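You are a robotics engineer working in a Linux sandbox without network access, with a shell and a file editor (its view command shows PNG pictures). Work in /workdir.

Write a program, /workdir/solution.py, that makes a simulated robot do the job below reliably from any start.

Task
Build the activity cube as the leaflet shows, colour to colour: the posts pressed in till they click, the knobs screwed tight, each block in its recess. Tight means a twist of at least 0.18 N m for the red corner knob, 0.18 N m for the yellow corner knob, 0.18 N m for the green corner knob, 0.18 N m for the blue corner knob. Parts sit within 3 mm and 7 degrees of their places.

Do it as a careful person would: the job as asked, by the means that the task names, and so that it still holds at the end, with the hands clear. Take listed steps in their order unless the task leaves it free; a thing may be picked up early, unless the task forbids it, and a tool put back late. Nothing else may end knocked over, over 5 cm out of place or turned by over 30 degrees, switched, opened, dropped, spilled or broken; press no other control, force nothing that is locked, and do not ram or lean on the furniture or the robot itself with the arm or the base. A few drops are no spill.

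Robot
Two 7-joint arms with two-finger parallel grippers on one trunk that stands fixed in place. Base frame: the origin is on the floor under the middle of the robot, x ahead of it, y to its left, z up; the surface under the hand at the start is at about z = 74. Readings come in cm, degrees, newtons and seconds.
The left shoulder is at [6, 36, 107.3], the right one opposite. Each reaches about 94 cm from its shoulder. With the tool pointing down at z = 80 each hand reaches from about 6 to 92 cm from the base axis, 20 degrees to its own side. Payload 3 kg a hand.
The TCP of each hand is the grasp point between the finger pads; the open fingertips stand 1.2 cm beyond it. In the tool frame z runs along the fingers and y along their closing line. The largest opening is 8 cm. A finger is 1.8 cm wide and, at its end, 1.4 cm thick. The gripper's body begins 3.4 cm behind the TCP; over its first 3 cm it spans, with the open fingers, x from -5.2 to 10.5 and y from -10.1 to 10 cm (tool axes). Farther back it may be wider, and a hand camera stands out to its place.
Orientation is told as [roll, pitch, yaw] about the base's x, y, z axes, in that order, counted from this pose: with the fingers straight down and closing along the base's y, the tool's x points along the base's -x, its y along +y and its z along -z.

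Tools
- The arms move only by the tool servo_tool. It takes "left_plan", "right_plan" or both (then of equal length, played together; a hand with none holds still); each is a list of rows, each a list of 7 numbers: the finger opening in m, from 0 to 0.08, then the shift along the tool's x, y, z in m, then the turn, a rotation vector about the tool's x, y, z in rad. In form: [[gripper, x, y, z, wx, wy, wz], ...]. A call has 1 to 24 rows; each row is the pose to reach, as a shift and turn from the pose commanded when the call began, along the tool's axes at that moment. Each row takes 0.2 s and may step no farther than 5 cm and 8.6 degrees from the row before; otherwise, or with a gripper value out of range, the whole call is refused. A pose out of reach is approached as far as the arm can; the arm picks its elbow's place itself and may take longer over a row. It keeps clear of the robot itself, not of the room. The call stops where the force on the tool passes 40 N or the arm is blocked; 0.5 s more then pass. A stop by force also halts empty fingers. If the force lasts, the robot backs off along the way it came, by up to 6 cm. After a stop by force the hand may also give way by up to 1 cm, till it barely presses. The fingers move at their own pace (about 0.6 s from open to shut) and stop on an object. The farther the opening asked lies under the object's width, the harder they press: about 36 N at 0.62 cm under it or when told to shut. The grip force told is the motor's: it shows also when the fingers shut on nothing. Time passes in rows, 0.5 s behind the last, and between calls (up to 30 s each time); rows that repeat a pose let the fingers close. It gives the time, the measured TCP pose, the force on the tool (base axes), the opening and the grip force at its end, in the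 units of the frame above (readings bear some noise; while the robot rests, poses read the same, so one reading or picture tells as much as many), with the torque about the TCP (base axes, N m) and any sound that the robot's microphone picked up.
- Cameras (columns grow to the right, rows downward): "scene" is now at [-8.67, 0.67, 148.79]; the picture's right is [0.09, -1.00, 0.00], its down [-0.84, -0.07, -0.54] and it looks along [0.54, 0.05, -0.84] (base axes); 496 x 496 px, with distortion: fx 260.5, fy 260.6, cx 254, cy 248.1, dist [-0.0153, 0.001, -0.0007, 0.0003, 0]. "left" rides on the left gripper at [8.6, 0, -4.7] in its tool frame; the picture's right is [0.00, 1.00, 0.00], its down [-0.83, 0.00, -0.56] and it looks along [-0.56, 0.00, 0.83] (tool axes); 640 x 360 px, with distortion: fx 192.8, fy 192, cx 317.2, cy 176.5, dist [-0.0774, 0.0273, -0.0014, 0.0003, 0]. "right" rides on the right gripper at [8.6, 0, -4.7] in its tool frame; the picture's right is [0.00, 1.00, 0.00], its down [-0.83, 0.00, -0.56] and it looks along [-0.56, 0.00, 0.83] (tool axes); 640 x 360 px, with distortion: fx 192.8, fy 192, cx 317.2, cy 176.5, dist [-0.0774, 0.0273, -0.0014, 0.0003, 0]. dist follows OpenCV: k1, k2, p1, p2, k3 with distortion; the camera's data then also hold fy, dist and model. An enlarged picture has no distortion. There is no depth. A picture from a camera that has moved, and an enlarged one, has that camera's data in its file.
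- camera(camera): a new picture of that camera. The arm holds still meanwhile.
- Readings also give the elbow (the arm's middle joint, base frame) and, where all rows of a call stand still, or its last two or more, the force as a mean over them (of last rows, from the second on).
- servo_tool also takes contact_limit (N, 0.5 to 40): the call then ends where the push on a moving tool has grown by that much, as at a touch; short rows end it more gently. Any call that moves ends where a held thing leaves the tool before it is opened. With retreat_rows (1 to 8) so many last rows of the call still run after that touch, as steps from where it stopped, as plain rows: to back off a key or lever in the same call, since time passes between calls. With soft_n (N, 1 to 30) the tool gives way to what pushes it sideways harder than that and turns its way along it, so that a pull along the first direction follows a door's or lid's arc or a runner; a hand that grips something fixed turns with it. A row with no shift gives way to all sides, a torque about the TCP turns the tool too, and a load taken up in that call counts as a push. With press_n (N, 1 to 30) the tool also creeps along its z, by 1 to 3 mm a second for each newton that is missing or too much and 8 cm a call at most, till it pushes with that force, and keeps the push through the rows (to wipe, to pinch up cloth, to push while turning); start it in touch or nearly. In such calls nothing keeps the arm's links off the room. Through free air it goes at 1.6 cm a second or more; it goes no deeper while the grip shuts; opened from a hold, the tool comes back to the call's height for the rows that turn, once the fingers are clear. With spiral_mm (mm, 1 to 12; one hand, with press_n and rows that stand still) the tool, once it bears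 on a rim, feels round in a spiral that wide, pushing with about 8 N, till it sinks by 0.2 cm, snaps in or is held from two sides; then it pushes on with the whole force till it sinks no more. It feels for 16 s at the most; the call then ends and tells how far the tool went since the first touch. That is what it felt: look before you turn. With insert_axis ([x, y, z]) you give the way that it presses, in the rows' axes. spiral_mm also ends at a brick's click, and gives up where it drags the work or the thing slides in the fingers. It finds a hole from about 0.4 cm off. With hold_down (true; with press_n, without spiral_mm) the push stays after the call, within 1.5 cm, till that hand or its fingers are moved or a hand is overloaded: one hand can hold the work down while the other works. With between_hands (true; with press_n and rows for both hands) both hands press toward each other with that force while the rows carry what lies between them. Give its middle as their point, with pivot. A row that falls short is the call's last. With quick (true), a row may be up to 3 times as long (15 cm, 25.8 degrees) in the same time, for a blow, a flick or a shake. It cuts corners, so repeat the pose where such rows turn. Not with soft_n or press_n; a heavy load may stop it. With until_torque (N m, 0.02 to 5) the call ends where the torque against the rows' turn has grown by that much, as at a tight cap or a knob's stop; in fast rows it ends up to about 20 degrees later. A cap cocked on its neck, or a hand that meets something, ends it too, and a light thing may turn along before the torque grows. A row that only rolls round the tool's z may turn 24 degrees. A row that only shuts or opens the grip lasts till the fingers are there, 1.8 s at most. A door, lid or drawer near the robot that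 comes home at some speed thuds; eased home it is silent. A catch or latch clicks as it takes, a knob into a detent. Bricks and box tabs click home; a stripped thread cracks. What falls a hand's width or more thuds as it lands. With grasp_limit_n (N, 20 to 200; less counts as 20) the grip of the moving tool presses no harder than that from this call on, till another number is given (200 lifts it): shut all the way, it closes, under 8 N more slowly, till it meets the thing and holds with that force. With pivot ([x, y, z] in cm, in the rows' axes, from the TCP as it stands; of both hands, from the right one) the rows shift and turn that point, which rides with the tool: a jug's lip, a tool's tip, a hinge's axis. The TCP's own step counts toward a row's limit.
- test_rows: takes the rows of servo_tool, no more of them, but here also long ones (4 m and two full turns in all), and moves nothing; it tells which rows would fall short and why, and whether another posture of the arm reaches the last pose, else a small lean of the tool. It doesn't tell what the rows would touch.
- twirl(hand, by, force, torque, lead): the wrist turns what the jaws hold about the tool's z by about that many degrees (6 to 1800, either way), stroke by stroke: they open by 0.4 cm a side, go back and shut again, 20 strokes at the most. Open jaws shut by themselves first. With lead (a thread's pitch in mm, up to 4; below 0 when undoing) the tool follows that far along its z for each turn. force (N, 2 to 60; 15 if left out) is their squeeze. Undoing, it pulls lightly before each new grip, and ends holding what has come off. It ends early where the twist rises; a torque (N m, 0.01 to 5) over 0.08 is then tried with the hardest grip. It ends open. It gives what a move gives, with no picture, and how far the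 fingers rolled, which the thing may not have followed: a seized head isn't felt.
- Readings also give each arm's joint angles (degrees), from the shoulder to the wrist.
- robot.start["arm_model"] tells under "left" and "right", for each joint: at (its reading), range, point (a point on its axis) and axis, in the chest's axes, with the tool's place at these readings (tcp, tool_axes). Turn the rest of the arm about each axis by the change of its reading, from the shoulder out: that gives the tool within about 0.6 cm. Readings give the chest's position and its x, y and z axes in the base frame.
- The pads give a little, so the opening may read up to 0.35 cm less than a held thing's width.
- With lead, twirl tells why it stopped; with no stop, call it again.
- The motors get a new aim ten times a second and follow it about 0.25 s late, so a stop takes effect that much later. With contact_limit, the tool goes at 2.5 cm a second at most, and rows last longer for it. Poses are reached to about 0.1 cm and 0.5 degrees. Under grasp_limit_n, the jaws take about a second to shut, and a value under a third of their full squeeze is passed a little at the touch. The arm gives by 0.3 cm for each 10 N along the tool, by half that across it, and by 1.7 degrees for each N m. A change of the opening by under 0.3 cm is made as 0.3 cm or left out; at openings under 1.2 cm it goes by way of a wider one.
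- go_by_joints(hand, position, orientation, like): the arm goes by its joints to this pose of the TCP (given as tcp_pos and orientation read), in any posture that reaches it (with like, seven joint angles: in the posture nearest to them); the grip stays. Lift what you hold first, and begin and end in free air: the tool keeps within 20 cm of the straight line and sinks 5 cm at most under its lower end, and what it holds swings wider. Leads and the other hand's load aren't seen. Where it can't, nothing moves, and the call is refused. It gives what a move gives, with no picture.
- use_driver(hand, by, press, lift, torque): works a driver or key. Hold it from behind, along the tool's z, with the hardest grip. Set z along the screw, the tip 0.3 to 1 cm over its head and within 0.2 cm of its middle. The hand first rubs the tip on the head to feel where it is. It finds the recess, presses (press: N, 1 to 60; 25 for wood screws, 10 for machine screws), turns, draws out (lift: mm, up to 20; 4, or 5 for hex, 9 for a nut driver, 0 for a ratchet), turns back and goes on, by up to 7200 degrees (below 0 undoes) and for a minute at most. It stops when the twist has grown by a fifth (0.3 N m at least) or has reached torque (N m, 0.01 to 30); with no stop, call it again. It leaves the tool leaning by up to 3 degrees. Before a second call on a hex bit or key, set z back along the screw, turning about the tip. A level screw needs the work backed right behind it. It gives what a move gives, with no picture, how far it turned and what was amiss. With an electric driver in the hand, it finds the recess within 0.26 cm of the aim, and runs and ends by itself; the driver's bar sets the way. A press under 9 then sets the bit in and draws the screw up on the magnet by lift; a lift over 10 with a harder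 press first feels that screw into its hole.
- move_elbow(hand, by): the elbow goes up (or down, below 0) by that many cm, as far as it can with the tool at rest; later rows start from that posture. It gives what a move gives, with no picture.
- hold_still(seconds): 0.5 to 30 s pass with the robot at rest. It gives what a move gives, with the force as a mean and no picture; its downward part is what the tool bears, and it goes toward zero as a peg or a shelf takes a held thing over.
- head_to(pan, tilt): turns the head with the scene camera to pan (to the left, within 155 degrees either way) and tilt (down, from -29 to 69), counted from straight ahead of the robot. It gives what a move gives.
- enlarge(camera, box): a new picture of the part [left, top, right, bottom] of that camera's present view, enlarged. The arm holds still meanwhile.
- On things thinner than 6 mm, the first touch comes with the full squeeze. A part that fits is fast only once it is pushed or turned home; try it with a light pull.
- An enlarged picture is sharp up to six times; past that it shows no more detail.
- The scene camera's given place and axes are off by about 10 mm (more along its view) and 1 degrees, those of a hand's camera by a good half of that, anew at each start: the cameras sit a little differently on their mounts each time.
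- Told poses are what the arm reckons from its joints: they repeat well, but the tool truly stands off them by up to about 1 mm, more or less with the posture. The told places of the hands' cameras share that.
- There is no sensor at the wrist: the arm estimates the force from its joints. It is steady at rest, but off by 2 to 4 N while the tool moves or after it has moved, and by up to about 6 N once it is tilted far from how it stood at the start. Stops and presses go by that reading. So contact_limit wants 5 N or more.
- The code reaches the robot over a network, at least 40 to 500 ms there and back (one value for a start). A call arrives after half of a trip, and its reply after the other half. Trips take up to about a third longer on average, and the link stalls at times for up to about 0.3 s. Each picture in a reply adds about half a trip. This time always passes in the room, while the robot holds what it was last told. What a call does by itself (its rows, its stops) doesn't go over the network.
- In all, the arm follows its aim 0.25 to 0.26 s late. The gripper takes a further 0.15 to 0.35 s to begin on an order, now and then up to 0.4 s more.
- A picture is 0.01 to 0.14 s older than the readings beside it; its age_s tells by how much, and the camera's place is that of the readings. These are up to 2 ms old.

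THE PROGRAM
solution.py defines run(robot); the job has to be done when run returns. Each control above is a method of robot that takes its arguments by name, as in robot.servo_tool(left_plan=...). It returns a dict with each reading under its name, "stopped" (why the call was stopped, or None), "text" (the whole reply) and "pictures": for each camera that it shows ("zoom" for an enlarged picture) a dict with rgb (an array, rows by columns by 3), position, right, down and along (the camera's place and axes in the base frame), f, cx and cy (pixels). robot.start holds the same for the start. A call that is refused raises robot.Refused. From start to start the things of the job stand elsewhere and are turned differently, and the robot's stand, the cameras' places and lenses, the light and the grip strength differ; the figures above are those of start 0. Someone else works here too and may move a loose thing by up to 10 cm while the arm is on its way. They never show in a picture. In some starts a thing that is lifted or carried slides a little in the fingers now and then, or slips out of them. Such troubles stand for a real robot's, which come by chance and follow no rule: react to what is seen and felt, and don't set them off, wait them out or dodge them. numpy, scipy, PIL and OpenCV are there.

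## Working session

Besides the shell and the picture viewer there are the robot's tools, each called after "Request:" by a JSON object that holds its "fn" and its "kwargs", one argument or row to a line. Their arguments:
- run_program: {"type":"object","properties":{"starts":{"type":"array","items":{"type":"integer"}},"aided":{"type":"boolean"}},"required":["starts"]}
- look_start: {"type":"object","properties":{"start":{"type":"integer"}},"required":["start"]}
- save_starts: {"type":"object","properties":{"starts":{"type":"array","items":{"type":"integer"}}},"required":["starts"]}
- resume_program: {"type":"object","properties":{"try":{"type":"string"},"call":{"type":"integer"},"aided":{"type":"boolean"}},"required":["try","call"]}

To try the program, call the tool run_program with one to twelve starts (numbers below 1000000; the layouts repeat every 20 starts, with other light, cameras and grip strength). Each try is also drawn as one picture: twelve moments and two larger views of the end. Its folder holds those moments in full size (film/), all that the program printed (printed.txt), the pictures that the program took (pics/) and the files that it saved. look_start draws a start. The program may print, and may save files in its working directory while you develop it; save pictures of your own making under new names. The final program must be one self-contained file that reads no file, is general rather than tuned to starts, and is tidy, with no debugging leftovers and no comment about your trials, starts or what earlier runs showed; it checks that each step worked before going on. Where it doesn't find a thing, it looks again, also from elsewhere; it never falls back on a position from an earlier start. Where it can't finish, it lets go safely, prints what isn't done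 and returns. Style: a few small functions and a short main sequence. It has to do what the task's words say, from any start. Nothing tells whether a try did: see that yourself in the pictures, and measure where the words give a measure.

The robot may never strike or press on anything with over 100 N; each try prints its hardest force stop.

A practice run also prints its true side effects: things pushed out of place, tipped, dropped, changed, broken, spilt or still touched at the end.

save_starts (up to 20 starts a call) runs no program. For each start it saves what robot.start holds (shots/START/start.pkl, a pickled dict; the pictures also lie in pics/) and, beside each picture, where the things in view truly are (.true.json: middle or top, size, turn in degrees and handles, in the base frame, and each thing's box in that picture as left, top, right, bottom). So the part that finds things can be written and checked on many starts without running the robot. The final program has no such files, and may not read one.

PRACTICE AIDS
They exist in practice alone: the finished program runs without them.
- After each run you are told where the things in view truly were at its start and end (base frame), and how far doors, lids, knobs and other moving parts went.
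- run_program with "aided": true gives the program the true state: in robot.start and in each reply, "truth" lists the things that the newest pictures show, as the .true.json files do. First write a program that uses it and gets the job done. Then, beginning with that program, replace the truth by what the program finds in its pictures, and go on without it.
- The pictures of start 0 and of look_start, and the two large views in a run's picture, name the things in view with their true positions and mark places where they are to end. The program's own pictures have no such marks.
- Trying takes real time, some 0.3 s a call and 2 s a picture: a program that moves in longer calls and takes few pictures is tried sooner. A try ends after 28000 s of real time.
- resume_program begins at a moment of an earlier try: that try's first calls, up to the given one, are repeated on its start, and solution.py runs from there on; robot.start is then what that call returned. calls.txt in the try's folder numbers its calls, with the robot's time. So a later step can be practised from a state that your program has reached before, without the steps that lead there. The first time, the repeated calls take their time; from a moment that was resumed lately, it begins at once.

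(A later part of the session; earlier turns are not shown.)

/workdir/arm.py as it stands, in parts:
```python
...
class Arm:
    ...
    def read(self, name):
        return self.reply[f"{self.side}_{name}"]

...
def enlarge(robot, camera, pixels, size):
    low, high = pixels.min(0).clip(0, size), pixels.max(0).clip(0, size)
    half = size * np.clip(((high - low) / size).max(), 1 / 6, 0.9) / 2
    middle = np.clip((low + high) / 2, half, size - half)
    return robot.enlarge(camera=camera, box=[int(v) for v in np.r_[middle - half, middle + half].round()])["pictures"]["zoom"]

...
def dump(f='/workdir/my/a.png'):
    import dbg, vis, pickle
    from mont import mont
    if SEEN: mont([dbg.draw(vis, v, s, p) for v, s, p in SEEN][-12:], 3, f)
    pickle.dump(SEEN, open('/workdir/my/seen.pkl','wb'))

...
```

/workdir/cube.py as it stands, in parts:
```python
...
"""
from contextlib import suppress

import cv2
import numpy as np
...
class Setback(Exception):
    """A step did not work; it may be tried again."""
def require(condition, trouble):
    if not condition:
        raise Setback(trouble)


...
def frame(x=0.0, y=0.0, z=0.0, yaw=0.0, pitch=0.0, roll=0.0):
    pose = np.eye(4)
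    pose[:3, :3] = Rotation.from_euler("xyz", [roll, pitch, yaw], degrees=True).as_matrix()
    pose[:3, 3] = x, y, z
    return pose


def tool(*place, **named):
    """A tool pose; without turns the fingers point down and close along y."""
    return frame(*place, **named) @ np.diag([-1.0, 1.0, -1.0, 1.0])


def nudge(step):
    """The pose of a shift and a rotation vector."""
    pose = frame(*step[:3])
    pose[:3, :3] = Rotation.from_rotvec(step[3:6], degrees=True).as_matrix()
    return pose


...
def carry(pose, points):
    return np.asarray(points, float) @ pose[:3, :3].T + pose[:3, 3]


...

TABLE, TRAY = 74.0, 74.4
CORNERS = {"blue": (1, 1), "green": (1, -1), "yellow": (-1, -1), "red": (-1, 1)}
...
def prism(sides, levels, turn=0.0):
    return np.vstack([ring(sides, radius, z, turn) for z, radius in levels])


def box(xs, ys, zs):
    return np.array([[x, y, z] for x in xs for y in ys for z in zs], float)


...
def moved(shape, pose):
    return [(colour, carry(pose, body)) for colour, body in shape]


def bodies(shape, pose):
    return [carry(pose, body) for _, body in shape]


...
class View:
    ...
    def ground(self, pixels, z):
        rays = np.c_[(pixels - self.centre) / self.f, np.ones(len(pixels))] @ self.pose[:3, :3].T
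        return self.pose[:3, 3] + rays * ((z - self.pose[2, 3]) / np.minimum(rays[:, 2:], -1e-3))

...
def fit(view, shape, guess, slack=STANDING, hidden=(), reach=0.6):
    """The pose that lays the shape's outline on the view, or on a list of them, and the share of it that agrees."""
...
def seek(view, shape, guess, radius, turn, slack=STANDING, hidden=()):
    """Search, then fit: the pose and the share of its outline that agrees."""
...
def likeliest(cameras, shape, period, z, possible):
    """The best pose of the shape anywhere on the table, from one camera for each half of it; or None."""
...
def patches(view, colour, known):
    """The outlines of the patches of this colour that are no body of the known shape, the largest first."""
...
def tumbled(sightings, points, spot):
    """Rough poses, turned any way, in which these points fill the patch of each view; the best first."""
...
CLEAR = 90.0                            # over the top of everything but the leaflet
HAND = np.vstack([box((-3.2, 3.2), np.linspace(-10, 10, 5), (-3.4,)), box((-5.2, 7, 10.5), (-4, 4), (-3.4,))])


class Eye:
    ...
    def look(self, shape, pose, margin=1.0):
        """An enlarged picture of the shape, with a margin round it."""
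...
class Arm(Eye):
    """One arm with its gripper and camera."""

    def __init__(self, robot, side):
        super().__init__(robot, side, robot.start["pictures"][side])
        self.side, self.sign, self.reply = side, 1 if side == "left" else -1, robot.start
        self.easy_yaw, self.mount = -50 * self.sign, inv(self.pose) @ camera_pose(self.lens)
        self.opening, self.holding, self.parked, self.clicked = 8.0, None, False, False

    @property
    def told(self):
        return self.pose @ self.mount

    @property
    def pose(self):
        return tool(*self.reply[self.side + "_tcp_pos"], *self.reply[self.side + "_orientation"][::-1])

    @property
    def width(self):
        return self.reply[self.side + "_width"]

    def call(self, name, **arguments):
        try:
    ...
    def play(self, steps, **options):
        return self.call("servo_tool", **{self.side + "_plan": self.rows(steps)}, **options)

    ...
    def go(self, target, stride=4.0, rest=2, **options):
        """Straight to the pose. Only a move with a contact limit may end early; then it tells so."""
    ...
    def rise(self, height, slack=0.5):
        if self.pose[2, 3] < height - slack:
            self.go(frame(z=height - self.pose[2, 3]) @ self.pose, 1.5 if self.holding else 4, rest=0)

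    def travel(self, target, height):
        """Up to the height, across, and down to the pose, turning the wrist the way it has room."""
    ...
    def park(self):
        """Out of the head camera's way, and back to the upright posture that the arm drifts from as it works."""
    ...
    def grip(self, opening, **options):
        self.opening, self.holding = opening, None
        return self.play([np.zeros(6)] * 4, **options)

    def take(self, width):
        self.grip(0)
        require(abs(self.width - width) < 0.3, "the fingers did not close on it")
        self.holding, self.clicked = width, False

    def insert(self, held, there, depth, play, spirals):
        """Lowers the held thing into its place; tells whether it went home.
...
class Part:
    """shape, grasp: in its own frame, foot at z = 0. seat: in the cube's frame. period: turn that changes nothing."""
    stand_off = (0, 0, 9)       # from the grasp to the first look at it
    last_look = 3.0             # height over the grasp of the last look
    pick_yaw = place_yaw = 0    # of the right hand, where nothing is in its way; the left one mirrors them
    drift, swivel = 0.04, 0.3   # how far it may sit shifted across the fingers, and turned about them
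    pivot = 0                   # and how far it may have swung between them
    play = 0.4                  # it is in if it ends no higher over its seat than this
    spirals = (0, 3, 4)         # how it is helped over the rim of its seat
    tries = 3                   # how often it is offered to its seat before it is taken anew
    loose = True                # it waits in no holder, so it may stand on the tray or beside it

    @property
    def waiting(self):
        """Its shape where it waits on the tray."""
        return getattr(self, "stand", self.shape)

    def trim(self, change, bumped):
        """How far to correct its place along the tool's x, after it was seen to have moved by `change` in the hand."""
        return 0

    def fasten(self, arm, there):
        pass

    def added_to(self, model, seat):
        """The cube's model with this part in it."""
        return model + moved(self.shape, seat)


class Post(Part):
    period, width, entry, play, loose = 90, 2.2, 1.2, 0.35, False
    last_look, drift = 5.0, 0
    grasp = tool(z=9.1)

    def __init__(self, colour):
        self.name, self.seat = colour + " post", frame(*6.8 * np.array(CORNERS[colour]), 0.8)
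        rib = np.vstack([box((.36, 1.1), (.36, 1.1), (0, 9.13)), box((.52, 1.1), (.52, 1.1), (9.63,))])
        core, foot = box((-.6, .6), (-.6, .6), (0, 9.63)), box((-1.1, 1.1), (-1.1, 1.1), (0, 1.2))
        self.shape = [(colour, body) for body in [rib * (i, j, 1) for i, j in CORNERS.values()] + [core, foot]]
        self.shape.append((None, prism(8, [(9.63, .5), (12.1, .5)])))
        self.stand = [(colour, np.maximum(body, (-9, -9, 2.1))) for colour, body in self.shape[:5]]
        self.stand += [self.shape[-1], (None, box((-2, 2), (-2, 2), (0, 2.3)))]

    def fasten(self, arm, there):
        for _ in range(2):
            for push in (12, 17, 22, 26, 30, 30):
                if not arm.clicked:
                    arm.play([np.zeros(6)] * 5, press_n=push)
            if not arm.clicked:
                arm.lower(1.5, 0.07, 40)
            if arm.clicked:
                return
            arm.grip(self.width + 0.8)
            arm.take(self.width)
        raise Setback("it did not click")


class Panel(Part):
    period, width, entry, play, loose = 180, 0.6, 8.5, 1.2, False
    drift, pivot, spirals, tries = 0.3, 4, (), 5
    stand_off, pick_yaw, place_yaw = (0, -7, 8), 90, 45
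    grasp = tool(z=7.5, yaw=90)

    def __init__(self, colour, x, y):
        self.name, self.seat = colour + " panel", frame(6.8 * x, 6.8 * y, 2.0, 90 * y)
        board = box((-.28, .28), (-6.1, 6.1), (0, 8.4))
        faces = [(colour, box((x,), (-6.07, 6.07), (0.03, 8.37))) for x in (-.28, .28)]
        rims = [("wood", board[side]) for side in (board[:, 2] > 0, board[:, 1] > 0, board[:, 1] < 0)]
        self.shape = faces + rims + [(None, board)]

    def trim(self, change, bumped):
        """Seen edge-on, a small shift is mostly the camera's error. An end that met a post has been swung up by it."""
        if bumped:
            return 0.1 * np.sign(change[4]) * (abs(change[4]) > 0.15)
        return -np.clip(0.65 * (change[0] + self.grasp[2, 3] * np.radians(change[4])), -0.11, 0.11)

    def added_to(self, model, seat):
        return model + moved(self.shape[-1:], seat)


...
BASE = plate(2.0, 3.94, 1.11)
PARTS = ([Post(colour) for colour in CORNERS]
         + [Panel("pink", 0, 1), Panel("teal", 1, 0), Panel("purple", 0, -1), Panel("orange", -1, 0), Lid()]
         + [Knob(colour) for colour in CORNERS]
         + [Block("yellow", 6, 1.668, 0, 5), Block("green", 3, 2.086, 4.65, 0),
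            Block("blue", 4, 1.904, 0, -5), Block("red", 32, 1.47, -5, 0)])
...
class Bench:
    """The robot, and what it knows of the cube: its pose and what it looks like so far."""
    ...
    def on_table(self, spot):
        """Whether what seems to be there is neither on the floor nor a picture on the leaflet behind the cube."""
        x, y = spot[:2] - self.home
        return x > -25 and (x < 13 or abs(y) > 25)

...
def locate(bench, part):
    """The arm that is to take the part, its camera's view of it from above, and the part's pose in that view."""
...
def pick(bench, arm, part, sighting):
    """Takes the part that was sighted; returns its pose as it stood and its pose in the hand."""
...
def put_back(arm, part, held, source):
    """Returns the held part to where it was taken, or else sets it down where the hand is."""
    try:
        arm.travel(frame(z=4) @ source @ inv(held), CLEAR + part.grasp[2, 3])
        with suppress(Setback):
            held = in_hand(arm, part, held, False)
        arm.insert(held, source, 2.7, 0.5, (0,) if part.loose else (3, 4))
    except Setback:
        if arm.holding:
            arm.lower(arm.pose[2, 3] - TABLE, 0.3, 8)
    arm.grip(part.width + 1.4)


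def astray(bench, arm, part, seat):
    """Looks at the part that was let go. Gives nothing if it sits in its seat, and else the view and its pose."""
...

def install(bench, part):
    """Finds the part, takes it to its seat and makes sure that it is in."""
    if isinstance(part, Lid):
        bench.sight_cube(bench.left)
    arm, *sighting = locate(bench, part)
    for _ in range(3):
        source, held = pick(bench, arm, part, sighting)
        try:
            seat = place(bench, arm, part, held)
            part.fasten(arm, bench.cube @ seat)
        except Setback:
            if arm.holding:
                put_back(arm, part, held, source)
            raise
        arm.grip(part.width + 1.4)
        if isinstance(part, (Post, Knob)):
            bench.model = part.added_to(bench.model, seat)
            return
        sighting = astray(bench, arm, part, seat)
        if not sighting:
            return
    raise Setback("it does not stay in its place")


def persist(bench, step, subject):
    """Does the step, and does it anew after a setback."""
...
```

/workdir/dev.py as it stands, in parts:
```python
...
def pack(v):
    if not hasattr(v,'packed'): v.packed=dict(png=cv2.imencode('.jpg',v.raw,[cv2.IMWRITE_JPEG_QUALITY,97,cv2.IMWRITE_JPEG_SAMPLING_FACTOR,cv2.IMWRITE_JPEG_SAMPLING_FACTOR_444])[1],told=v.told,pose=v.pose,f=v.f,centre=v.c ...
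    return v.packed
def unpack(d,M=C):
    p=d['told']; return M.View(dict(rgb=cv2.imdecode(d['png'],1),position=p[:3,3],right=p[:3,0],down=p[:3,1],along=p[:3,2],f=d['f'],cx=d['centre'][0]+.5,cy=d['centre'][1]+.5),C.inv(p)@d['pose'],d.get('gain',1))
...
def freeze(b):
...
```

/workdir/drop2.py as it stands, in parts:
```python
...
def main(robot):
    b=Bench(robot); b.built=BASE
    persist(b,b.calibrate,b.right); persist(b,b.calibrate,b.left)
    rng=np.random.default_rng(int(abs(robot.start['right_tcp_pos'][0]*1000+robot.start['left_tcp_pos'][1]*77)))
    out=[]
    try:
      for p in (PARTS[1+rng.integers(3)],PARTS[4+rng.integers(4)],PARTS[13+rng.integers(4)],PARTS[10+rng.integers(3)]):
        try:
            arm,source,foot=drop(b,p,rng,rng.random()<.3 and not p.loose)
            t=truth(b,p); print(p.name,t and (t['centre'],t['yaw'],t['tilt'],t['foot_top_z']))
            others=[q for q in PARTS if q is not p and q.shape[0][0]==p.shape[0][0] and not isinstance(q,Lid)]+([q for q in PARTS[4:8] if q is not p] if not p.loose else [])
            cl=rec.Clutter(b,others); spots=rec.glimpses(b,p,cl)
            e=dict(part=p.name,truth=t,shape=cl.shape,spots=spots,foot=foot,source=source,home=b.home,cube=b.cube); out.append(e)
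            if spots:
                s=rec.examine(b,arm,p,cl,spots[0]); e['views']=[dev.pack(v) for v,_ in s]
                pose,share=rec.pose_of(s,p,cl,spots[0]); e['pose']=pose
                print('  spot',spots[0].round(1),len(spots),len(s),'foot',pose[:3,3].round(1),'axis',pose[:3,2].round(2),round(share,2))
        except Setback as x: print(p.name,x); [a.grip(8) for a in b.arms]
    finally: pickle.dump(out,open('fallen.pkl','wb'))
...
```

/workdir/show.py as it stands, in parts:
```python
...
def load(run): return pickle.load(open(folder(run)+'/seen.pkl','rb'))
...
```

View /workdir/my/a.png

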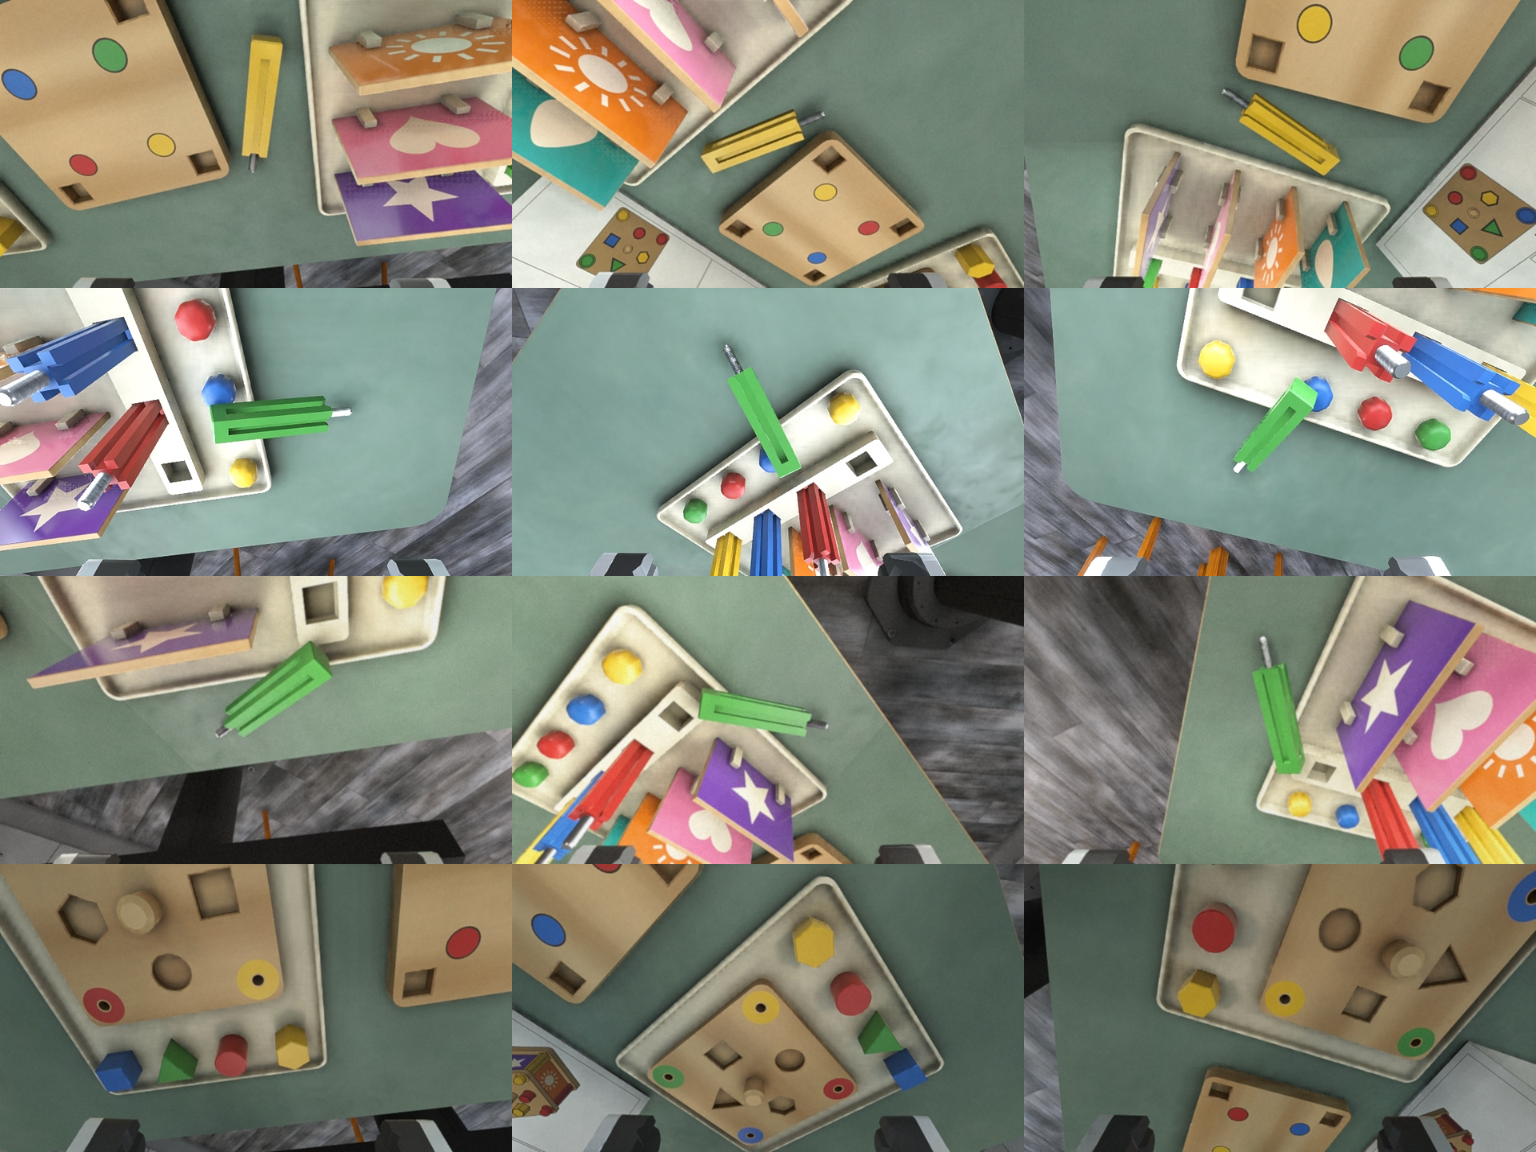

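```bash
cd /workdir && cp cube.py my/cube_v7a.py && python - <<'E'
s=open('cube.py').read()
s=s.replace('''HAND = np.vstack([box((-3.2, 3.2), np.linspace(-10, 10, 5), (-3.4,)), box((-5.2, 7, 10.5), (-4, 4), (-3.4,))])
''','''HIGH = 103.0                            # where the hand may turn any way with a part in it
HAND = np.vstack([box((-3.2, 3.2), np.linspace(-10, 10, 5), (-3.4,)), box((-5.2, 7, 10.5), (-4, 4), (-3.4,))])
WRIST = np.vstack([box(np.linspace(-3.2, 3.2, 5), np.linspace(-10.1, 10.1, 15), (-3.4, -6.5, -9.5)),
                   box(np.linspace(-5.2, 10.5, 11), range(-4, 5, 2), (-3.4, -6.5, -9.5)),
                   prism(16, [(-z, 5.5) for z in range(12, 28, 2)])])
''')
s=s.replace('''    loose = True                # it waits in no holder, so it may stand on the tray or beside it
''','''    loose = True                # it waits in no holder, so it may stand on the tray or beside it
    spots = box((0,), (0,), (0.4, 1))   # where else it may be held, from the grasp in the tool's axes
''')
s=s.replace('''    last_look, drift = 5.0, 0
''','''    last_look, drift, spots = 5.0, 0, box((0,), (0,), (0.4, 1.6))
''')
s=s.replace('''    grasp = tool(z=7.5, yaw=90)
''','''    grasp, spots = tool(z=7.5, yaw=90), box((-4.7, -2.5, 0, 2.5, 4.7), (0,), (0.5, 2, 3.5))
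''')
s=s.replace('''        self.name, self.seat = colour + " post"''','''        self.name, self.seat = colour + " post"''')
new='''
# ---------------------------------------------------------------- a part that has toppled

class Clutter:
    """What stands on the table beside one part: the cube, the leaflet behind it and the parts that still wait."""

    def __init__(self, bench, part):
        count = PARTS.index(part)
        self.shape = moved(sum((moved(done.shape, done.seat) for done in PARTS[:count]), BASE), bench.cube)
        for arm in bench.arms:
            arm.park()
        for other in PARTS[count + 1:]:
            if other.colour != part.colour:
                pose = likeliest([bench.head] * 2, other.waiting, other.period, TRAY, bench.in_the_open)
                self.shape += [] if pose is None else moved(other.shape, pose)
        leaflet = [box((14.5 + k, 35 - k), (-25, 21), (0, 3 * k + 3)) + (*bench.home, TABLE) for k in range(10)]
        heights = np.full((800, 800), TABLE, np.float32)
        for body in sorted(leaflet + bodies(self.shape, frame()), key=lambda body: body[:, 2].max()):
            cv2.fillConvexPoly(heights, cv2.convexHull(self.cells(body)), float(body[:, 2].max()))
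        self.near, self.wide = cv2.dilate(heights, np.ones((3, 3))), cv2.dilate(heights, np.ones((7, 7))).clip(RIM)

    @staticmethod
    def cells(points):
        return np.int32(4 * (points[:, :2] + (50, 100))).clip(0, 799)

    def room(self, hand, opening):
        """How high the gripper's body stands over all that, up to 2 cm; below 0 if it or a finger is in the way."""
        def over(heights, points):
            points = carry(hand, points)
            return (points[:, 2] - heights[tuple(self.cells(points).T[::-1])]).min()

        fingers = box((-.9, 0, .9), np.outer((-1, 1), opening / 2 + np.array([0, .7, 1.4])).ravel(), (1.2, 0, -1.2, -2.4))
        return min(2, over(self.wide, WRIST)) if over(self.near, fingers) > 0.2 else -1


def examine(bench, arm, part, clutter, landing):
    """The pose of a part that lies any way round near where it landed, from views all round it."""
    sightings, spot, radius, arm.opening = [], landing + (0, 0, 2), 16, 8.0
    for turn in (45, 135, 45, -45, -135):
        hand = tool(*spot[:2], CLEAR + 3, arm.easy_yaw + turn) @ frame(3)
        with suppress(Setback):
            arm.travel(frame(min(0, bench.home[0] + 9 - hand[0, 3])) @ hand, CLEAR + 3)
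            view = arm.look([(None, box(*[(-4, 4)] * 3))], frame(*spot), radius - 3)
            near = [(patch, view.ground(patch, spot[2]).mean(0)) for patch in patches(view, part.colour, clutter.shape)]
            near = [(patch, at) for patch, at in near if norm(at - spot) < radius and bench.on_table(at)]
            if near and radius == 16:
                spot, radius = near[0][1], 8
            elif near:
                sightings.append((view, near[0][0]))
    require(len(sightings) > 1, "it is not to be seen")
    points = np.vstack([body for colour, body in part.shape if colour == part.colour])
    views, hidden = [view for view, _ in sightings], bodies(clutter.shape, frame())
    over = frame(z=points[:, 2].max(), roll=180)
    found = [fit(views, part.shape, min(rough, rough @ over, key=lambda pose: norm(pose[:3, 3] - landing)),
                 (1, 1, 1, 10, 10, 10), hidden) for rough in tumbled(sightings, points, spot)[:6]]
    pose, share = max(found, key=lambda f: f[1])
    require(share > 0.55, "it cannot be made out where it fell")
    return pose


def holds(part):
    """Poses of the tool on the part, swung about the closing line, in which it stays clear of the palm."""
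    corners = np.vstack(bodies(part.shape, frame()))
    for turn, spot, flip, swing, back in product(np.arange(0, 180, max(part.period, 22.5)), part.spots, (0, 180),
                                                 range(-90, 91, 15), (0, 0.6)):
        hold = frame(yaw=turn) @ part.grasp @ frame(*spot, flip, swing) @ frame(z=-back)
        if carry(inv(hold), corners)[:, 2].min() > -3.1:
            yield hold, back


def pickups(part, hand, clutter):
    """Cost, pose and opening for a hand that is turned toward a level closing line; the jaws right the part."""
    hinge = np.cross(hand[:3, 1], (0, 0, -hand[2, 1]))
    for askew in np.arange(0, min(60, np.degrees(np.arcsin(abs(hand[2, 1])))) + 1, 15):
        pose = nudge([*hand[:3, 3], *askew * hinge / (norm(hinge) + 1e-9)]) @ frame(*-hand[:3, 3]) @ hand
        across = np.abs(pose[:3, :3].T @ hand[:3, 1])
        opening = (part.width + 1.8 * across[0] + 3 * across[2]) / across[1] + 1.4
        room = min(clutter.room(pose @ frame(z=-back), opening) for back in (0, 2.5, 5))
        if room > 0 and opening < 8 and pose[2, 2] < 0.1:
            yield askew / 20 - room, pose, opening


def setdowns(part, hold, source, clutter):
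    """Cost and pose of the part at its source; a loose one may be set on its edge, from where it falls upright."""
    for yaw, tip in product(range(0, 360, 45 if part.loose else part.period), (0, -15, 15, -28, 28)[:1 + 4 * part.loose]):
        pose = source @ frame(yaw=yaw) @ hold @ frame(pitch=tip) @ inv(hold)
        pose = frame(z=source[2, 3] - np.vstack(bodies(part.shape, pose))[:, 2].min()) @ pose
        room = clutter.room(pose @ hold, part.width + 1.4)
        if room > 0:
            yield abs(tip) / 20 - room - (pose @ hold)[1, 2] * np.sign(-source[1, 3]) / 4, pose


def aloft(pose):
    return frame(z=HIGH - pose[2, 3]) @ pose


def plan(arm, part, pose, source, clutter, tried):
    """The hand's pose and opening to take the fallen part, and the part's poses in the hand and set down."""
    options = []
    for hold, back in holds(part):
        for cost, hand, opening in pickups(part, pose @ hold, clutter):
            cost += back + 3 * sum(norm(hand[:3] - old[:3]) < 1 for old in tried)
            options += [(cost + more, hand, opening, inv(hold), rest) for more, rest in setdowns(part, hold, source, clutter)]
    verdicts = {}
    for _, hand, opening, held, rest in sorted(options, key=lambda option: option[0]):
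        for way in [aloft(hand @ frame(z=-5)), hand @ frame(z=-5), hand], [aloft(rest @ inv(held)), rest @ inv(held)]:
            key = tuple(way[-1][:3, :3].round(1).ravel())
            if key not in verdicts:
                require(len(verdicts) < 60, "it lies out of reach")
                verdicts[key] = arm.reaches(way)
            if not verdicts[key]:
                break
        else:
            return hand, opening, held, rest
    raise Setback("the fingers find no room beside it")


def stand_up(bench, arm, part, source, landing, tried):
    """Takes the fallen part as it lies and puts it back; tells whether it stood upright without that."""
    clutter = Clutter(bench, part)
    pose = examine(bench, arm, part, clutter, landing)
    if part.loose and pose[2, 2] > 0.995:
        return True
    station = tool(48, 28 * arm.sign, HIGH, arm.easy_yaw)
    arm.travel(station, HIGH)
    hand, arm.opening, held, rest = plan(arm, part, pose, source, clutter, tried)
    tried.append(hand)
    arm.travel(hand @ frame(z=-5), HIGH)
    if arm.go(hand, 0.4, rest=1, contact_limit=10) and norm(arm.pose[:3, 3] - hand[:3, 3]) > 0.5:
        arm.go(hand @ frame(z=-5))
        raise Setback("the fingers bumped into something")
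    arm.grip(0)
    arm.go(frame(z=6) @ hand, 1.0)
    arm.take(part.width)
    landing[:2] = source[:2, 3]
    try:
        arm.travel(station, HIGH)
    finally:
        put_back(arm, part, held, rest)
    return False


def recover(bench, arm, part, source, landing):
    """Sees to it that a part which has left the fingers stands upright again."""
    tried = []
    for _ in range(4):
        with suppress(Setback):
            arm.grip(part.width + 1.6)
            arm.travel(source @ part.grasp @ frame(*np.multiply(part.stand_off, (1, -1, -1))), CLEAR + 2)
            view = arm.look(part.waiting, source, 4)
            if seek(view, part.waiting, source, 2, 15, hidden=arm.fingers())[1] > 0.72:
                return
            if stand_up(bench, arm, part, source, landing, tried):
                return


# ---------------------------------------------------------------- the sequence

def install(bench, part):'''
s=s.replace('''

def install(bench, part):''','\n'+new,1)
s=s.replace('''            if arm.holding:
                put_back(arm, part, held, source)
            raise
''','''            if arm.holding:
                put_back(arm, part, held, source)
            if not isinstance(part, Lid):
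                recover(bench, arm, part, source, np.r_[(arm.pose @ held)[:2, 3], TRAY])
            raise
''')
s=s.replace('''TABLE, TRAY = 74.0, 74.4''','''TABLE, TRAY, RIM = 74.0, 74.4, 75.6''')
s=s.replace('''from contextlib import suppress
''','''from contextlib import suppress
from itertools import product
''')
s=s.replace('''    def trim(self, change, bumped):
        """How far to correct''','''    @property
    def colour(self):
        return self.shape[0][0]

    def trim(self, change, bumped):
        """How far to correct''')
open('cube.py','w').write(s)
E
cat > my/offl.py <<'E'
import sys,pickle,glob,time; sys.path.insert(0,'/workdir')
import numpy as np, cube as C, dev
from cube import *
class FakeArm:
    def reaches(s,w): return True
def clutter(e):
    c=Clutter.__new__(Clutter); c.shape=e['shape']
    leaflet = [box((14.5 + k, 35 - k), (-25, 21), (0, 3 * k + 3)) + (*e['home'], TABLE) for k in range(10)]
    heights = np.full((800, 800), TABLE, np.float32)
    for body in sorted(leaflet + bodies(c.shape, frame()), key=lambda body: body[:, 2].max()):
        cv2.fillConvexPoly(heights, cv2.convexHull(c.cells(body)), float(body[:, 2].max()))
    c.near, c.wide = cv2.dilate(heights, np.ones((3, 3))), cv2.dilate(heights, np.ones((7, 7))).clip(RIM)
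    return c
for f in sorted(glob.glob('runs/034_*/fallen.pkl')):
    for e in pickle.load(open(f,'rb')):
        t=e['truth']
        if 'views' not in e: continue
        print(f,e['part'],t and (t['centre'],t['yaw'],t['tilt'],t['foot_top_z']))
        p=[q for q in PARTS if q.name==e['part']][0]; cl=clutter(e)
        views=[dev.unpack(v) for v in e['views']]; spot=e['spots'][0]
        s=[(v,[q for q in patches(v,p.colour,cl.shape) if norm(v.ground(q,spot[2]).mean(0)-spot)<7][0]) for v in views]
        points = np.vstack([body for colour, body in p.shape if colour == p.colour]); landing=e['foot']
        over = frame(z=points[:, 2].max(), roll=180); hidden=bodies(cl.shape,frame())
        found = [fit(views, p.shape, min(rough, rough @ over, key=lambda pose: norm(pose[:3, 3] - landing)),(1, 1, 1, 10, 10, 10), hidden) for rough in tumbled(s, points, spot)[:6]]
        pose,share=max(found,key=lambda f:f[1])
        print('    tilt',np.degrees(np.arccos(pose[2,2])).round(1),'share',round(share,2),'foot',pose[:3,3],'landing',landing)
        t0=time.time()
        try:
            hand,op,held,rest=plan(FakeArm(),p,pose,e['source'],cl,[])
            put=rest@inv(held)
            print('    hand',hand[:3,3],'z',hand[:3,2],'x',hand[:3,0],'op',round(op,1),'room',cl.room(hand,op),'| put',put[:3,3],'z',put[:3,2],'x',put[:3,0],'room',cl.room(put,p.width+1.4),'tip',rest[2,2].round(2),round(time.time()-t0,1),'s')
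        except Setback as x: print('   ',x,round(time.time()-t0,1))
E
python my/offl.py
```

```text
runs/034_start1/fallen.pkl purple panel ([48.5, -11.2, 79.8], -81.0, 6, [75.1, 84.6])
    tilt 5.6 share 0.89 foot [ 48.58 -10.86  75.62] landing [ 49.34 -10.01  74.4 ]
    hand [47.81 -6.91 83.03] z [ 0.01  0.1  -1.  ] x [ 0.15 -0.98 -0.09] op 2.0 room 2 | put [ 44.34 -16.28  81.4 ] z [ 0.  0. -1.] x [ 0. -1.  0.] room 1.9999969482421989 tip 1.0 0.1 s
runs/034_start10/fallen.pkl green post ([45.6, -26.4, 76.0], -180.0, 100, [73.6, 78.3])
    tilt 99.8 share 0.99 foot [ 48.8  -31.46  76.96] landing [ 52.64 -32.47  74.4 ]
    the fingers find no room beside it 0.1
runs/034_start12/fallen.pkl red post ([47.8, -35.3, 80.4], -90.0, 0, [74.4, 86.5])
    tilt 1.4 share 0.59 foot [ 47.81 -35.08  74.47] landing [ 47.78 -35.4   74.4 ]
    hand [ 47.75 -35.28  83.17] z [-0.    0.97 -0.24] x [-0.01  0.24  0.97] op 3.6 room 2 | put [ 47.78 -35.28  83.1 ] z [ 0.    0.97 -0.26] x [0.   0.26 0.97] room 2 tip 1.0 0.1 s
runs/034_start2/fallen.pkl yellow post ([60.7, -24.7, 80.5], -90.0, 35, [74.9, 86.0])
    tilt 163.8 share 0.32 foot [51.38 27.6  76.74] landing [ 64.04 -24.66  74.4 ]
    the fingers find no room beside it 0.0
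runs/034_start3/fallen.pkl blue block ([54.0, 34.0, 76.3], -156.0, 90, [74.4, 78.2])
    tilt 90.6 share 0.95 foot [53.56 35.43 76.29] landing [51.08 38.86 74.4 ]
    hand [54.17 33.13 76.72] z [ 0.02  0.31 -0.95] x [ 0.41 -0.87 -0.27] op 6.5 room 0.9419285056152944 | put [51.1  39.54 77.34] z [-0.   -0.73 -0.68] x [-0.   -0.68  0.73] room 0.25255753050103635 tip 0.88 0.2 s
runs/034_start4/fallen.pkl yellow block ([43.6, 7.9, 75.4], 98.0, 90, [73.3, 77.6])
    tilt 89.7 share 1.0 foot [45.01  8.2  75.44] landing [46.95 18.31 74.4 ]
    hand [42.64  8.13 75.96] z [ 0.25  0.05 -0.97] x [-0.96 -0.14 -0.25] op 6.7 room 0.9535523722750412 | put [46.93 19.2  77.48] z [-0.05 -0.73 -0.68] x [-0.04 -0.68  0.73] room 0.39630908209545623 tip 0.88 0.3 s
runs/034_start6/fallen.pkl yellow post ([57.0, -12.5, 75.1], -106.0, 90, [74.0, 76.2])
    tilt 90.0 share 0.9 foot [ 62.72 -14.31  75.14] landing [ 62.92 -15.83  74.4 ]
    the fingers find no room beside it 0.1
runs/034_start7/fallen.pkl green post ([56.2, -42.7, 76.1], 166.0, 104, [73.4, 78.8])
    tilt 104.3 share 0.92 foot [ 57.4  -37.07  77.59] landing [ 52.69 -31.41  74.4 ]
    hand [ 55.77 -44.3   76.31] z [ 0.22  0.2  -0.95] x [-0.2  -0.95 -0.25] op 3.6 room 0.6635222898817688 | put [ 52.26 -32.39  81.9 ] z [-0.  1. -0.] x [-0.  0.  1.] room 0.8000015258789119 tip 1.0 0.1 s
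```

```bash
cd /workdir && python - <<'E'
s=open('cube.py').read()
a=s.index('def holds(part):'); b=s.index('def stand_up(')
new='''def holds(part):
    """Poses of the tool on the part, swung about the closing line, in which it stays clear of the palm."""
    corners = np.vstack(bodies(part.shape, frame()))
    for turn, spot, flip, swing, back in product(np.arange(0, 180, max(part.period, 45)), part.spots, (0, 180),
                                                 range(-90, 91, 10), (0, 0.6)):
        hold = frame(yaw=turn) @ part.grasp @ frame(*spot, flip, swing) @ frame(z=-back)
        if carry(inv(hold), corners)[:, 2].min() > -3.1:
            yield back + (1 + hold[2, 2]) / 2, hold


def pickups(part, square, clutter):
    """Cost, pose and opening for a hand that comes square on, or so little askew that the jaws right the part."""
    for turn in ASKEW:
        across, hand = np.abs(turn[1, :3]), square @ turn
        askew = np.degrees(np.arccos(min(1, across[1])))
        opening = (part.width + 1.8 * across[0] + 3 * across[2]) / across[1] + 1.4
        if askew < part.askew and opening < 8 and hand[2, 2] < 0.1 and clutter.room(hand, opening) > 0:
            room = min(clutter.room(hand @ step, opening) for step in APPROACH)
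            if room > 0:
                yield askew / 20 - room, hand, opening


def setdowns(part, hold, source, clutter):
    """Cost and pose of the part at its source; a loose one may be set on its edge, from where it falls upright."""
    corners = np.vstack(bodies(part.shape, frame()))
    for yaw, tip in product(range(0, 360, 45 if part.loose else part.period), (0, -15, 15, -28, 28)[:1 + 4 * part.loose]):
        pose = source @ frame(yaw=yaw) @ hold @ frame(pitch=tip) @ inv(hold)
        pose[2, 3] += source[2, 3] - carry(pose, corners)[:, 2].min()
        room = clutter.room(pose @ hold, part.width + 1.4)
        if room > 0:
            yield abs(tip) / 20 - room, pose


def aloft(pose):
    return frame(z=HIGH - pose[2, 3]) @ pose


def plan(arm, part, pose, source, clutter, tried):
    """The hand's pose and opening to take the fallen part, and the part's poses in the hand and set down."""
    options, verdicts = [], {}
    for awkward, hold in holds(part):
        rests = list(setdowns(part, hold, source, clutter))
        for cost, hand, opening in pickups(part, pose @ hold, clutter) if rests else ():
            cost += awkward + 3 * sum(norm(hand[:3] - old[:3]) < 1 for old in tried)
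            options += [(cost + more, hand, opening, inv(hold), rest) for more, rest in rests]

    def within_reach(*way):
        key = tuple((way[-1][:3, :3] * 4).round().ravel())
        if key not in verdicts and len(verdicts) < 80:
            verdicts[key] = arm.reaches([aloft(way[0]), *way])
        return verdicts.get(key)

    for _, hand, opening, held, rest in sorted(options, key=lambda option: option[0]):
        if within_reach(rest @ inv(held)) and within_reach(hand @ APPROACH[0], hand):
            return hand, opening, held, rest
    raise Setback("the hand finds no way to it")


'''
s=s[:a]+new+s[b:]
s=s.replace('''class Clutter:
''','''APPROACH = [frame(z=-back) for back in (5, 2.5, 0)]
ASKEW = [frame(yaw=twist, roll=tilt) for twist, tilt in product(range(-45, 46, 15), range(-60, 61, 10))]


class Clutter:
''')
s=s.replace('''    spots = box((0,), (0,), (0.4, 1))   # where else it may be held, from the grasp in the tool's axes
''','''    askew = 35                  # how far the closing jaws can turn it
    spots = box((0,), (0,), (0.4, 1))   # where it may be held once it has toppled: from the grasp, in the tool's axes
''')
s=s.replace("last_look, drift, spots = 5.0, 0, box","last_look, drift, askew, spots = 5.0, 0, 48, box")
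s=s.replace("drift, pivot, spirals, tries = 0.3, 4, (), 5","drift, pivot, spirals, tries, askew = 0.3, 4, (), 5, 62")
s=s.replace('''        fingers = box((-.9, 0, .9), np.outer((-1, 1), opening / 2 + np.array([0, .7, 1.4])).ravel(), (1.2, 0, -1.2, -2.4))
        return min(2, over(self.wide, WRIST)) if over(self.near, fingers) > 0.2 else -1''','''        fingers = FINGERS + np.sign(FINGERS) * (0, opening / 2, 0)
        return min(2, over(self.wide, WRIST)) if over(self.near, fingers) > 0.2 else -1''')
s=s.replace('''WRIST = np.vstack(''','''FINGERS = box((-.9, 0, .9), (-1.4, -.7, -.01, .01, .7, 1.4), (1.2, 0, -1.2, -2.4))
WRIST = np.vstack(''')
s=s.replace("74.0, 74.4, 75.6","74.0, 74.4, 75.2")
s=s.replace("arm.travel(hand @ frame(z=-5), HIGH)","arm.travel(hand @ APPROACH[0], HIGH)").replace("arm.go(hand @ frame(z=-5))","arm.go(hand @ APPROACH[0])")
open('cube.py','w').write(s)
E
sed -i 's/print(.    hand.,hand\[:3,3\],/print("    askew",np.degrees(np.arccos(min(1,abs((pose@inv(held))[:3,1]@hand[:3,1])))).round(),"hand",hand[:3,3],/' my/offl.py; python my/offl.py
```

```text
runs/034_start1/fallen.pkl purple panel ([48.5, -11.2, 79.8], -81.0, 6, [75.1, 84.6])
    tilt 5.6 share 0.89 foot [ 48.58 -10.86  75.62] landing [ 49.34 -10.01  74.4 ]
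    askew 0.0 hand [47.81 -6.91 83.03] z [ 0.01  0.1  -1.  ] x [ 0.15 -0.98 -0.09] op 2.0 room 2 | put [ 44.34 -16.28  81.4 ] z [ 0.  0. -1.] x [ 0. -1.  0.] room 1.9999969482421989 tip 1.0 1.6 s
runs/034_start10/fallen.pkl green post ([45.6, -26.4, 76.0], -180.0, 100, [73.6, 78.3])
    tilt 99.8 share 0.99 foot [ 48.8  -31.46  76.96] landing [ 52.64 -32.47  74.4 ]
    askew 45.0 hand [ 44.03 -24.21  76.05] z [ 0.3  -0.01 -0.95] x [-0.94  0.2  -0.29] op 6.3 room 0.8233651979756189 | put [ 51.66 -31.83  83.1 ] z [ 1. -0. -0.] x [ 0. -0.  1.] room 2 tip 1.0 0.2 s
runs/034_start12/fallen.pkl red post ([47.8, -35.3, 80.4], -90.0, 0, [74.4, 86.5])
    tilt 1.4 share 0.59 foot [ 47.81 -35.08  74.47] landing [ 47.78 -35.4   74.4 ]
    askew 0.0 hand [ 47.75 -35.28  83.17] z [ 0.    0.66 -0.75] x [ 0.01 -0.75 -0.66] op 3.6 room 2 | put [ 47.78 -35.28  83.1 ] z [ 0.    0.64 -0.77] x [-0.   -0.77 -0.64] room 2 tip 1.0 0.7 s
runs/034_start2/fallen.pkl yellow post ([60.7, -24.7, 80.5], -90.0, 35, [74.9, 86.0])
    tilt 163.8 share 0.32 foot [51.38 27.6  76.74] landing [ 64.04 -24.66  74.4 ]
    the hand finds no way to it 0.1
runs/034_start3/fallen.pkl blue block ([54.0, 34.0, 76.3], -156.0, 90, [74.4, 78.2])
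    tilt 90.6 share 0.95 foot [53.56 35.43 76.29] landing [51.08 38.86 74.4 ]
    askew 33.0 hand [54.2  33.08 76.71] z [ 0.07  0.23 -0.97] x [ 0.74 -0.67 -0.11] op 6.9 room 2 | put [51.66 38.96 77.37] z [-0.67  0.   -0.74] x [-0.74  0.    0.67] room 1.2207050133931432 tip 0.88 1.0 s
runs/034_start4/fallen.pkl yellow block ([43.6, 7.9, 75.4], 98.0, 90, [73.3, 77.6])
    tilt 89.7 share 1.0 foot [45.01  8.2  75.44] landing [46.95 18.31 74.4 ]
    askew 33.0 hand [42.68  7.56 75.94] z [ 0.17  0.04 -0.99] x [-0.96  0.25 -0.15] op 7.1 room 2 | put [47.14 18.12 77.52] z [-0.3   0.6  -0.74] x [-0.33  0.67  0.67] room 1.3644565649875773 tip 0.88 1.6 s
runs/034_start6/fallen.pkl yellow post ([57.0, -12.5, 75.1], -106.0, 90, [74.0, 76.2])
    tilt 90.0 share 0.9 foot [ 62.72 -14.31  75.14] landing [ 62.92 -15.83  74.4 ]
    the hand finds no way to it 0.2
runs/034_start7/fallen.pkl green post ([56.2, -42.7, 76.1], 166.0, 104, [73.4, 78.8])
    tilt 104.3 share 0.92 foot [ 57.4  -37.07  77.59] landing [ 52.69 -31.41  74.4 ]
    askew 10.0 hand [ 55.53 -45.44  76.01] z [ 0.05  0.24 -0.97] x [-0.2  -0.95 -0.25] op 4.2 room 1.4904785579404773 | put [ 51.65 -31.79  83.1 ] z [ 1.  0. -0.] x [0. 0. 1.] room 2 tip 1.0 0.2 s
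```

```bash
cd /workdir && sed -i 's|yield askew / 20 - room, hand, opening|yield askew / 10 - room, hand, opening|' cube.py && cat > drop3.py <<'E'
"""drop each part once, let the program recover it"""
import sys,pickle,traceback; sys.path.insert(0,'/workdir')
import numpy as np, cube as C, dev
from cube import *
def truth(b,p):
    colour,kind=p.name.split()
    for bx in ([130,130,430,430],[250,100,490,340],[20,100,260,340]):
        r=b.right.robot.enlarge(camera='scene',box=bx)
        t=[t for t in r.get('truth',[]) if colour in t['name'] and kind in t['name']]
        if t: return t[0]['centre'],t[0]['yaw'],t[0]['tilt']
OUT=[]
def watch():
    ex,pl,su=C.examine,C.plan,C.stand_up
    def examine(b,a,p,cl,landing):
        e=dict(part=p.name,shape=cl.shape,landing=landing.copy(),home=b.home); OUT.append(e)
        tb=C.tumbled
        def tumbled(s,pts,spot): e['views']=[dev.pack(v) for v,_ in s]; e['spot']=spot; return tb(s,pts,spot)
        C.tumbled=tumbled
        try: pose=ex(b,a,p,cl,landing)
        finally: C.tumbled=tb
        e['pose']=pose; own=np.vstack([x for _,x in p.shape])
        dev.log('=  examined',carry(pose,(own.min(0)+own.max(0))/2),'tilt',np.degrees(np.arccos(pose[2,2])).round(),len(e['views']),'entry',len(OUT)-1)
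        return pose
    def plan(a,p,pose,src,cl,tried):
        OUT[-1]['source']=src
        r=hand,op,held,rest=pl(a,p,pose,src,cl,tried); put=rest@inv(held)
        dev.log('=  plan askew',np.degrees(np.arccos(min(1,abs((pose@inv(held))[:3,1]@hand[:3,1])))).round(),'hand',hand[:3,3],'z',hand[:3,2],'x',hand[:3,0],'op',round(op,1),'room',round(cl.room(hand,op),1),'| put',put[:3,3],'z',put[:3,2],'x',put[:3,0],'tip',rest[2,2].round(2))
        return r
    def stand_up(*a):
        try: r=su(*a); print('    stood' if r else '    moved'); return r
        except Setback as x: print('   ',str(x)[:60]); dev.log('!! stand_up',x); raise
    C.examine,C.plan,C.stand_up=examine,plan,stand_up
def trial(b,p,rng,jit=.3):
    arm,*s=C.locate(b,p); source,held=C.pick(b,arm,p,s)
    arm.rise(arm.pose[2,3]+rng.uniform(6,14))
    arm.go(frame(*rng.normal(0,jit,2))@arm.pose@frame(pitch=rng.normal(0,2),roll=rng.normal(0,1.5)))
    landing=np.r_[(arm.pose@held)[:2,3],TRAY]
    arm.grip(p.width+.6); arm.play([np.zeros(6)]*5)
    t=truth(b,p); print(p.name,t); dev.log('=  dropped',p.name,t,'call',dev.N[0])
    STATES.append(dict(call=dev.N[0],part=p.name,bench=dev.freeze(b),side=arm.side,source=source,landing=landing.copy(),order=[q.name for q in C.PARTS]))
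    C.recover(b,arm,p,source,landing)
    for a in b.arms: a.park()
    u=truth(b,p); dev.log('=  after',u)
    if t is None or t[2]>2 or u is None or u[2]>2: print('  ->',u)
    return u is None or u[2]<3
STATES=[]
def main(robot,which=range(8),jit=.3):
    watch(); b=Bench(robot)
    persist(b,b.calibrate,b.right); persist(b,b.calibrate,b.left); persist(b,b.draw_near,b.left)
    rng=np.random.default_rng(int(abs(robot.start['right_tcp_pos'][0]*1000+robot.start['left_tcp_pos'][1]*77)))
    built=0; parts=[C.PARTS[i] for i in which]
    try:
        for p in parts:
            C.PARTS.remove(p); C.PARTS.insert(built,p)
            try:
                if trial(b,p,rng,jit) and (isinstance(p,Post) or isinstance(p,Panel) and built>=4): C.install(b,p); built+=1
            except Setback as x: print(p.name,str(x)[:60]); [a.grip(8) for a in b.arms]
    except Exception: print(traceback.format_exc()[-400:])
    finally: pickle.dump(OUT,open('fallen.pkl','wb')); pickle.dump(STATES,open('drops.pkl','wb'))
def run(robot): dev.run(robot,main)
E
cat > solution.py <<'E'
import sys; sys.path.insert(0,'/workdir')
from drop3 import run
E
python -c "import drop3"
```

```text
(no output)
```

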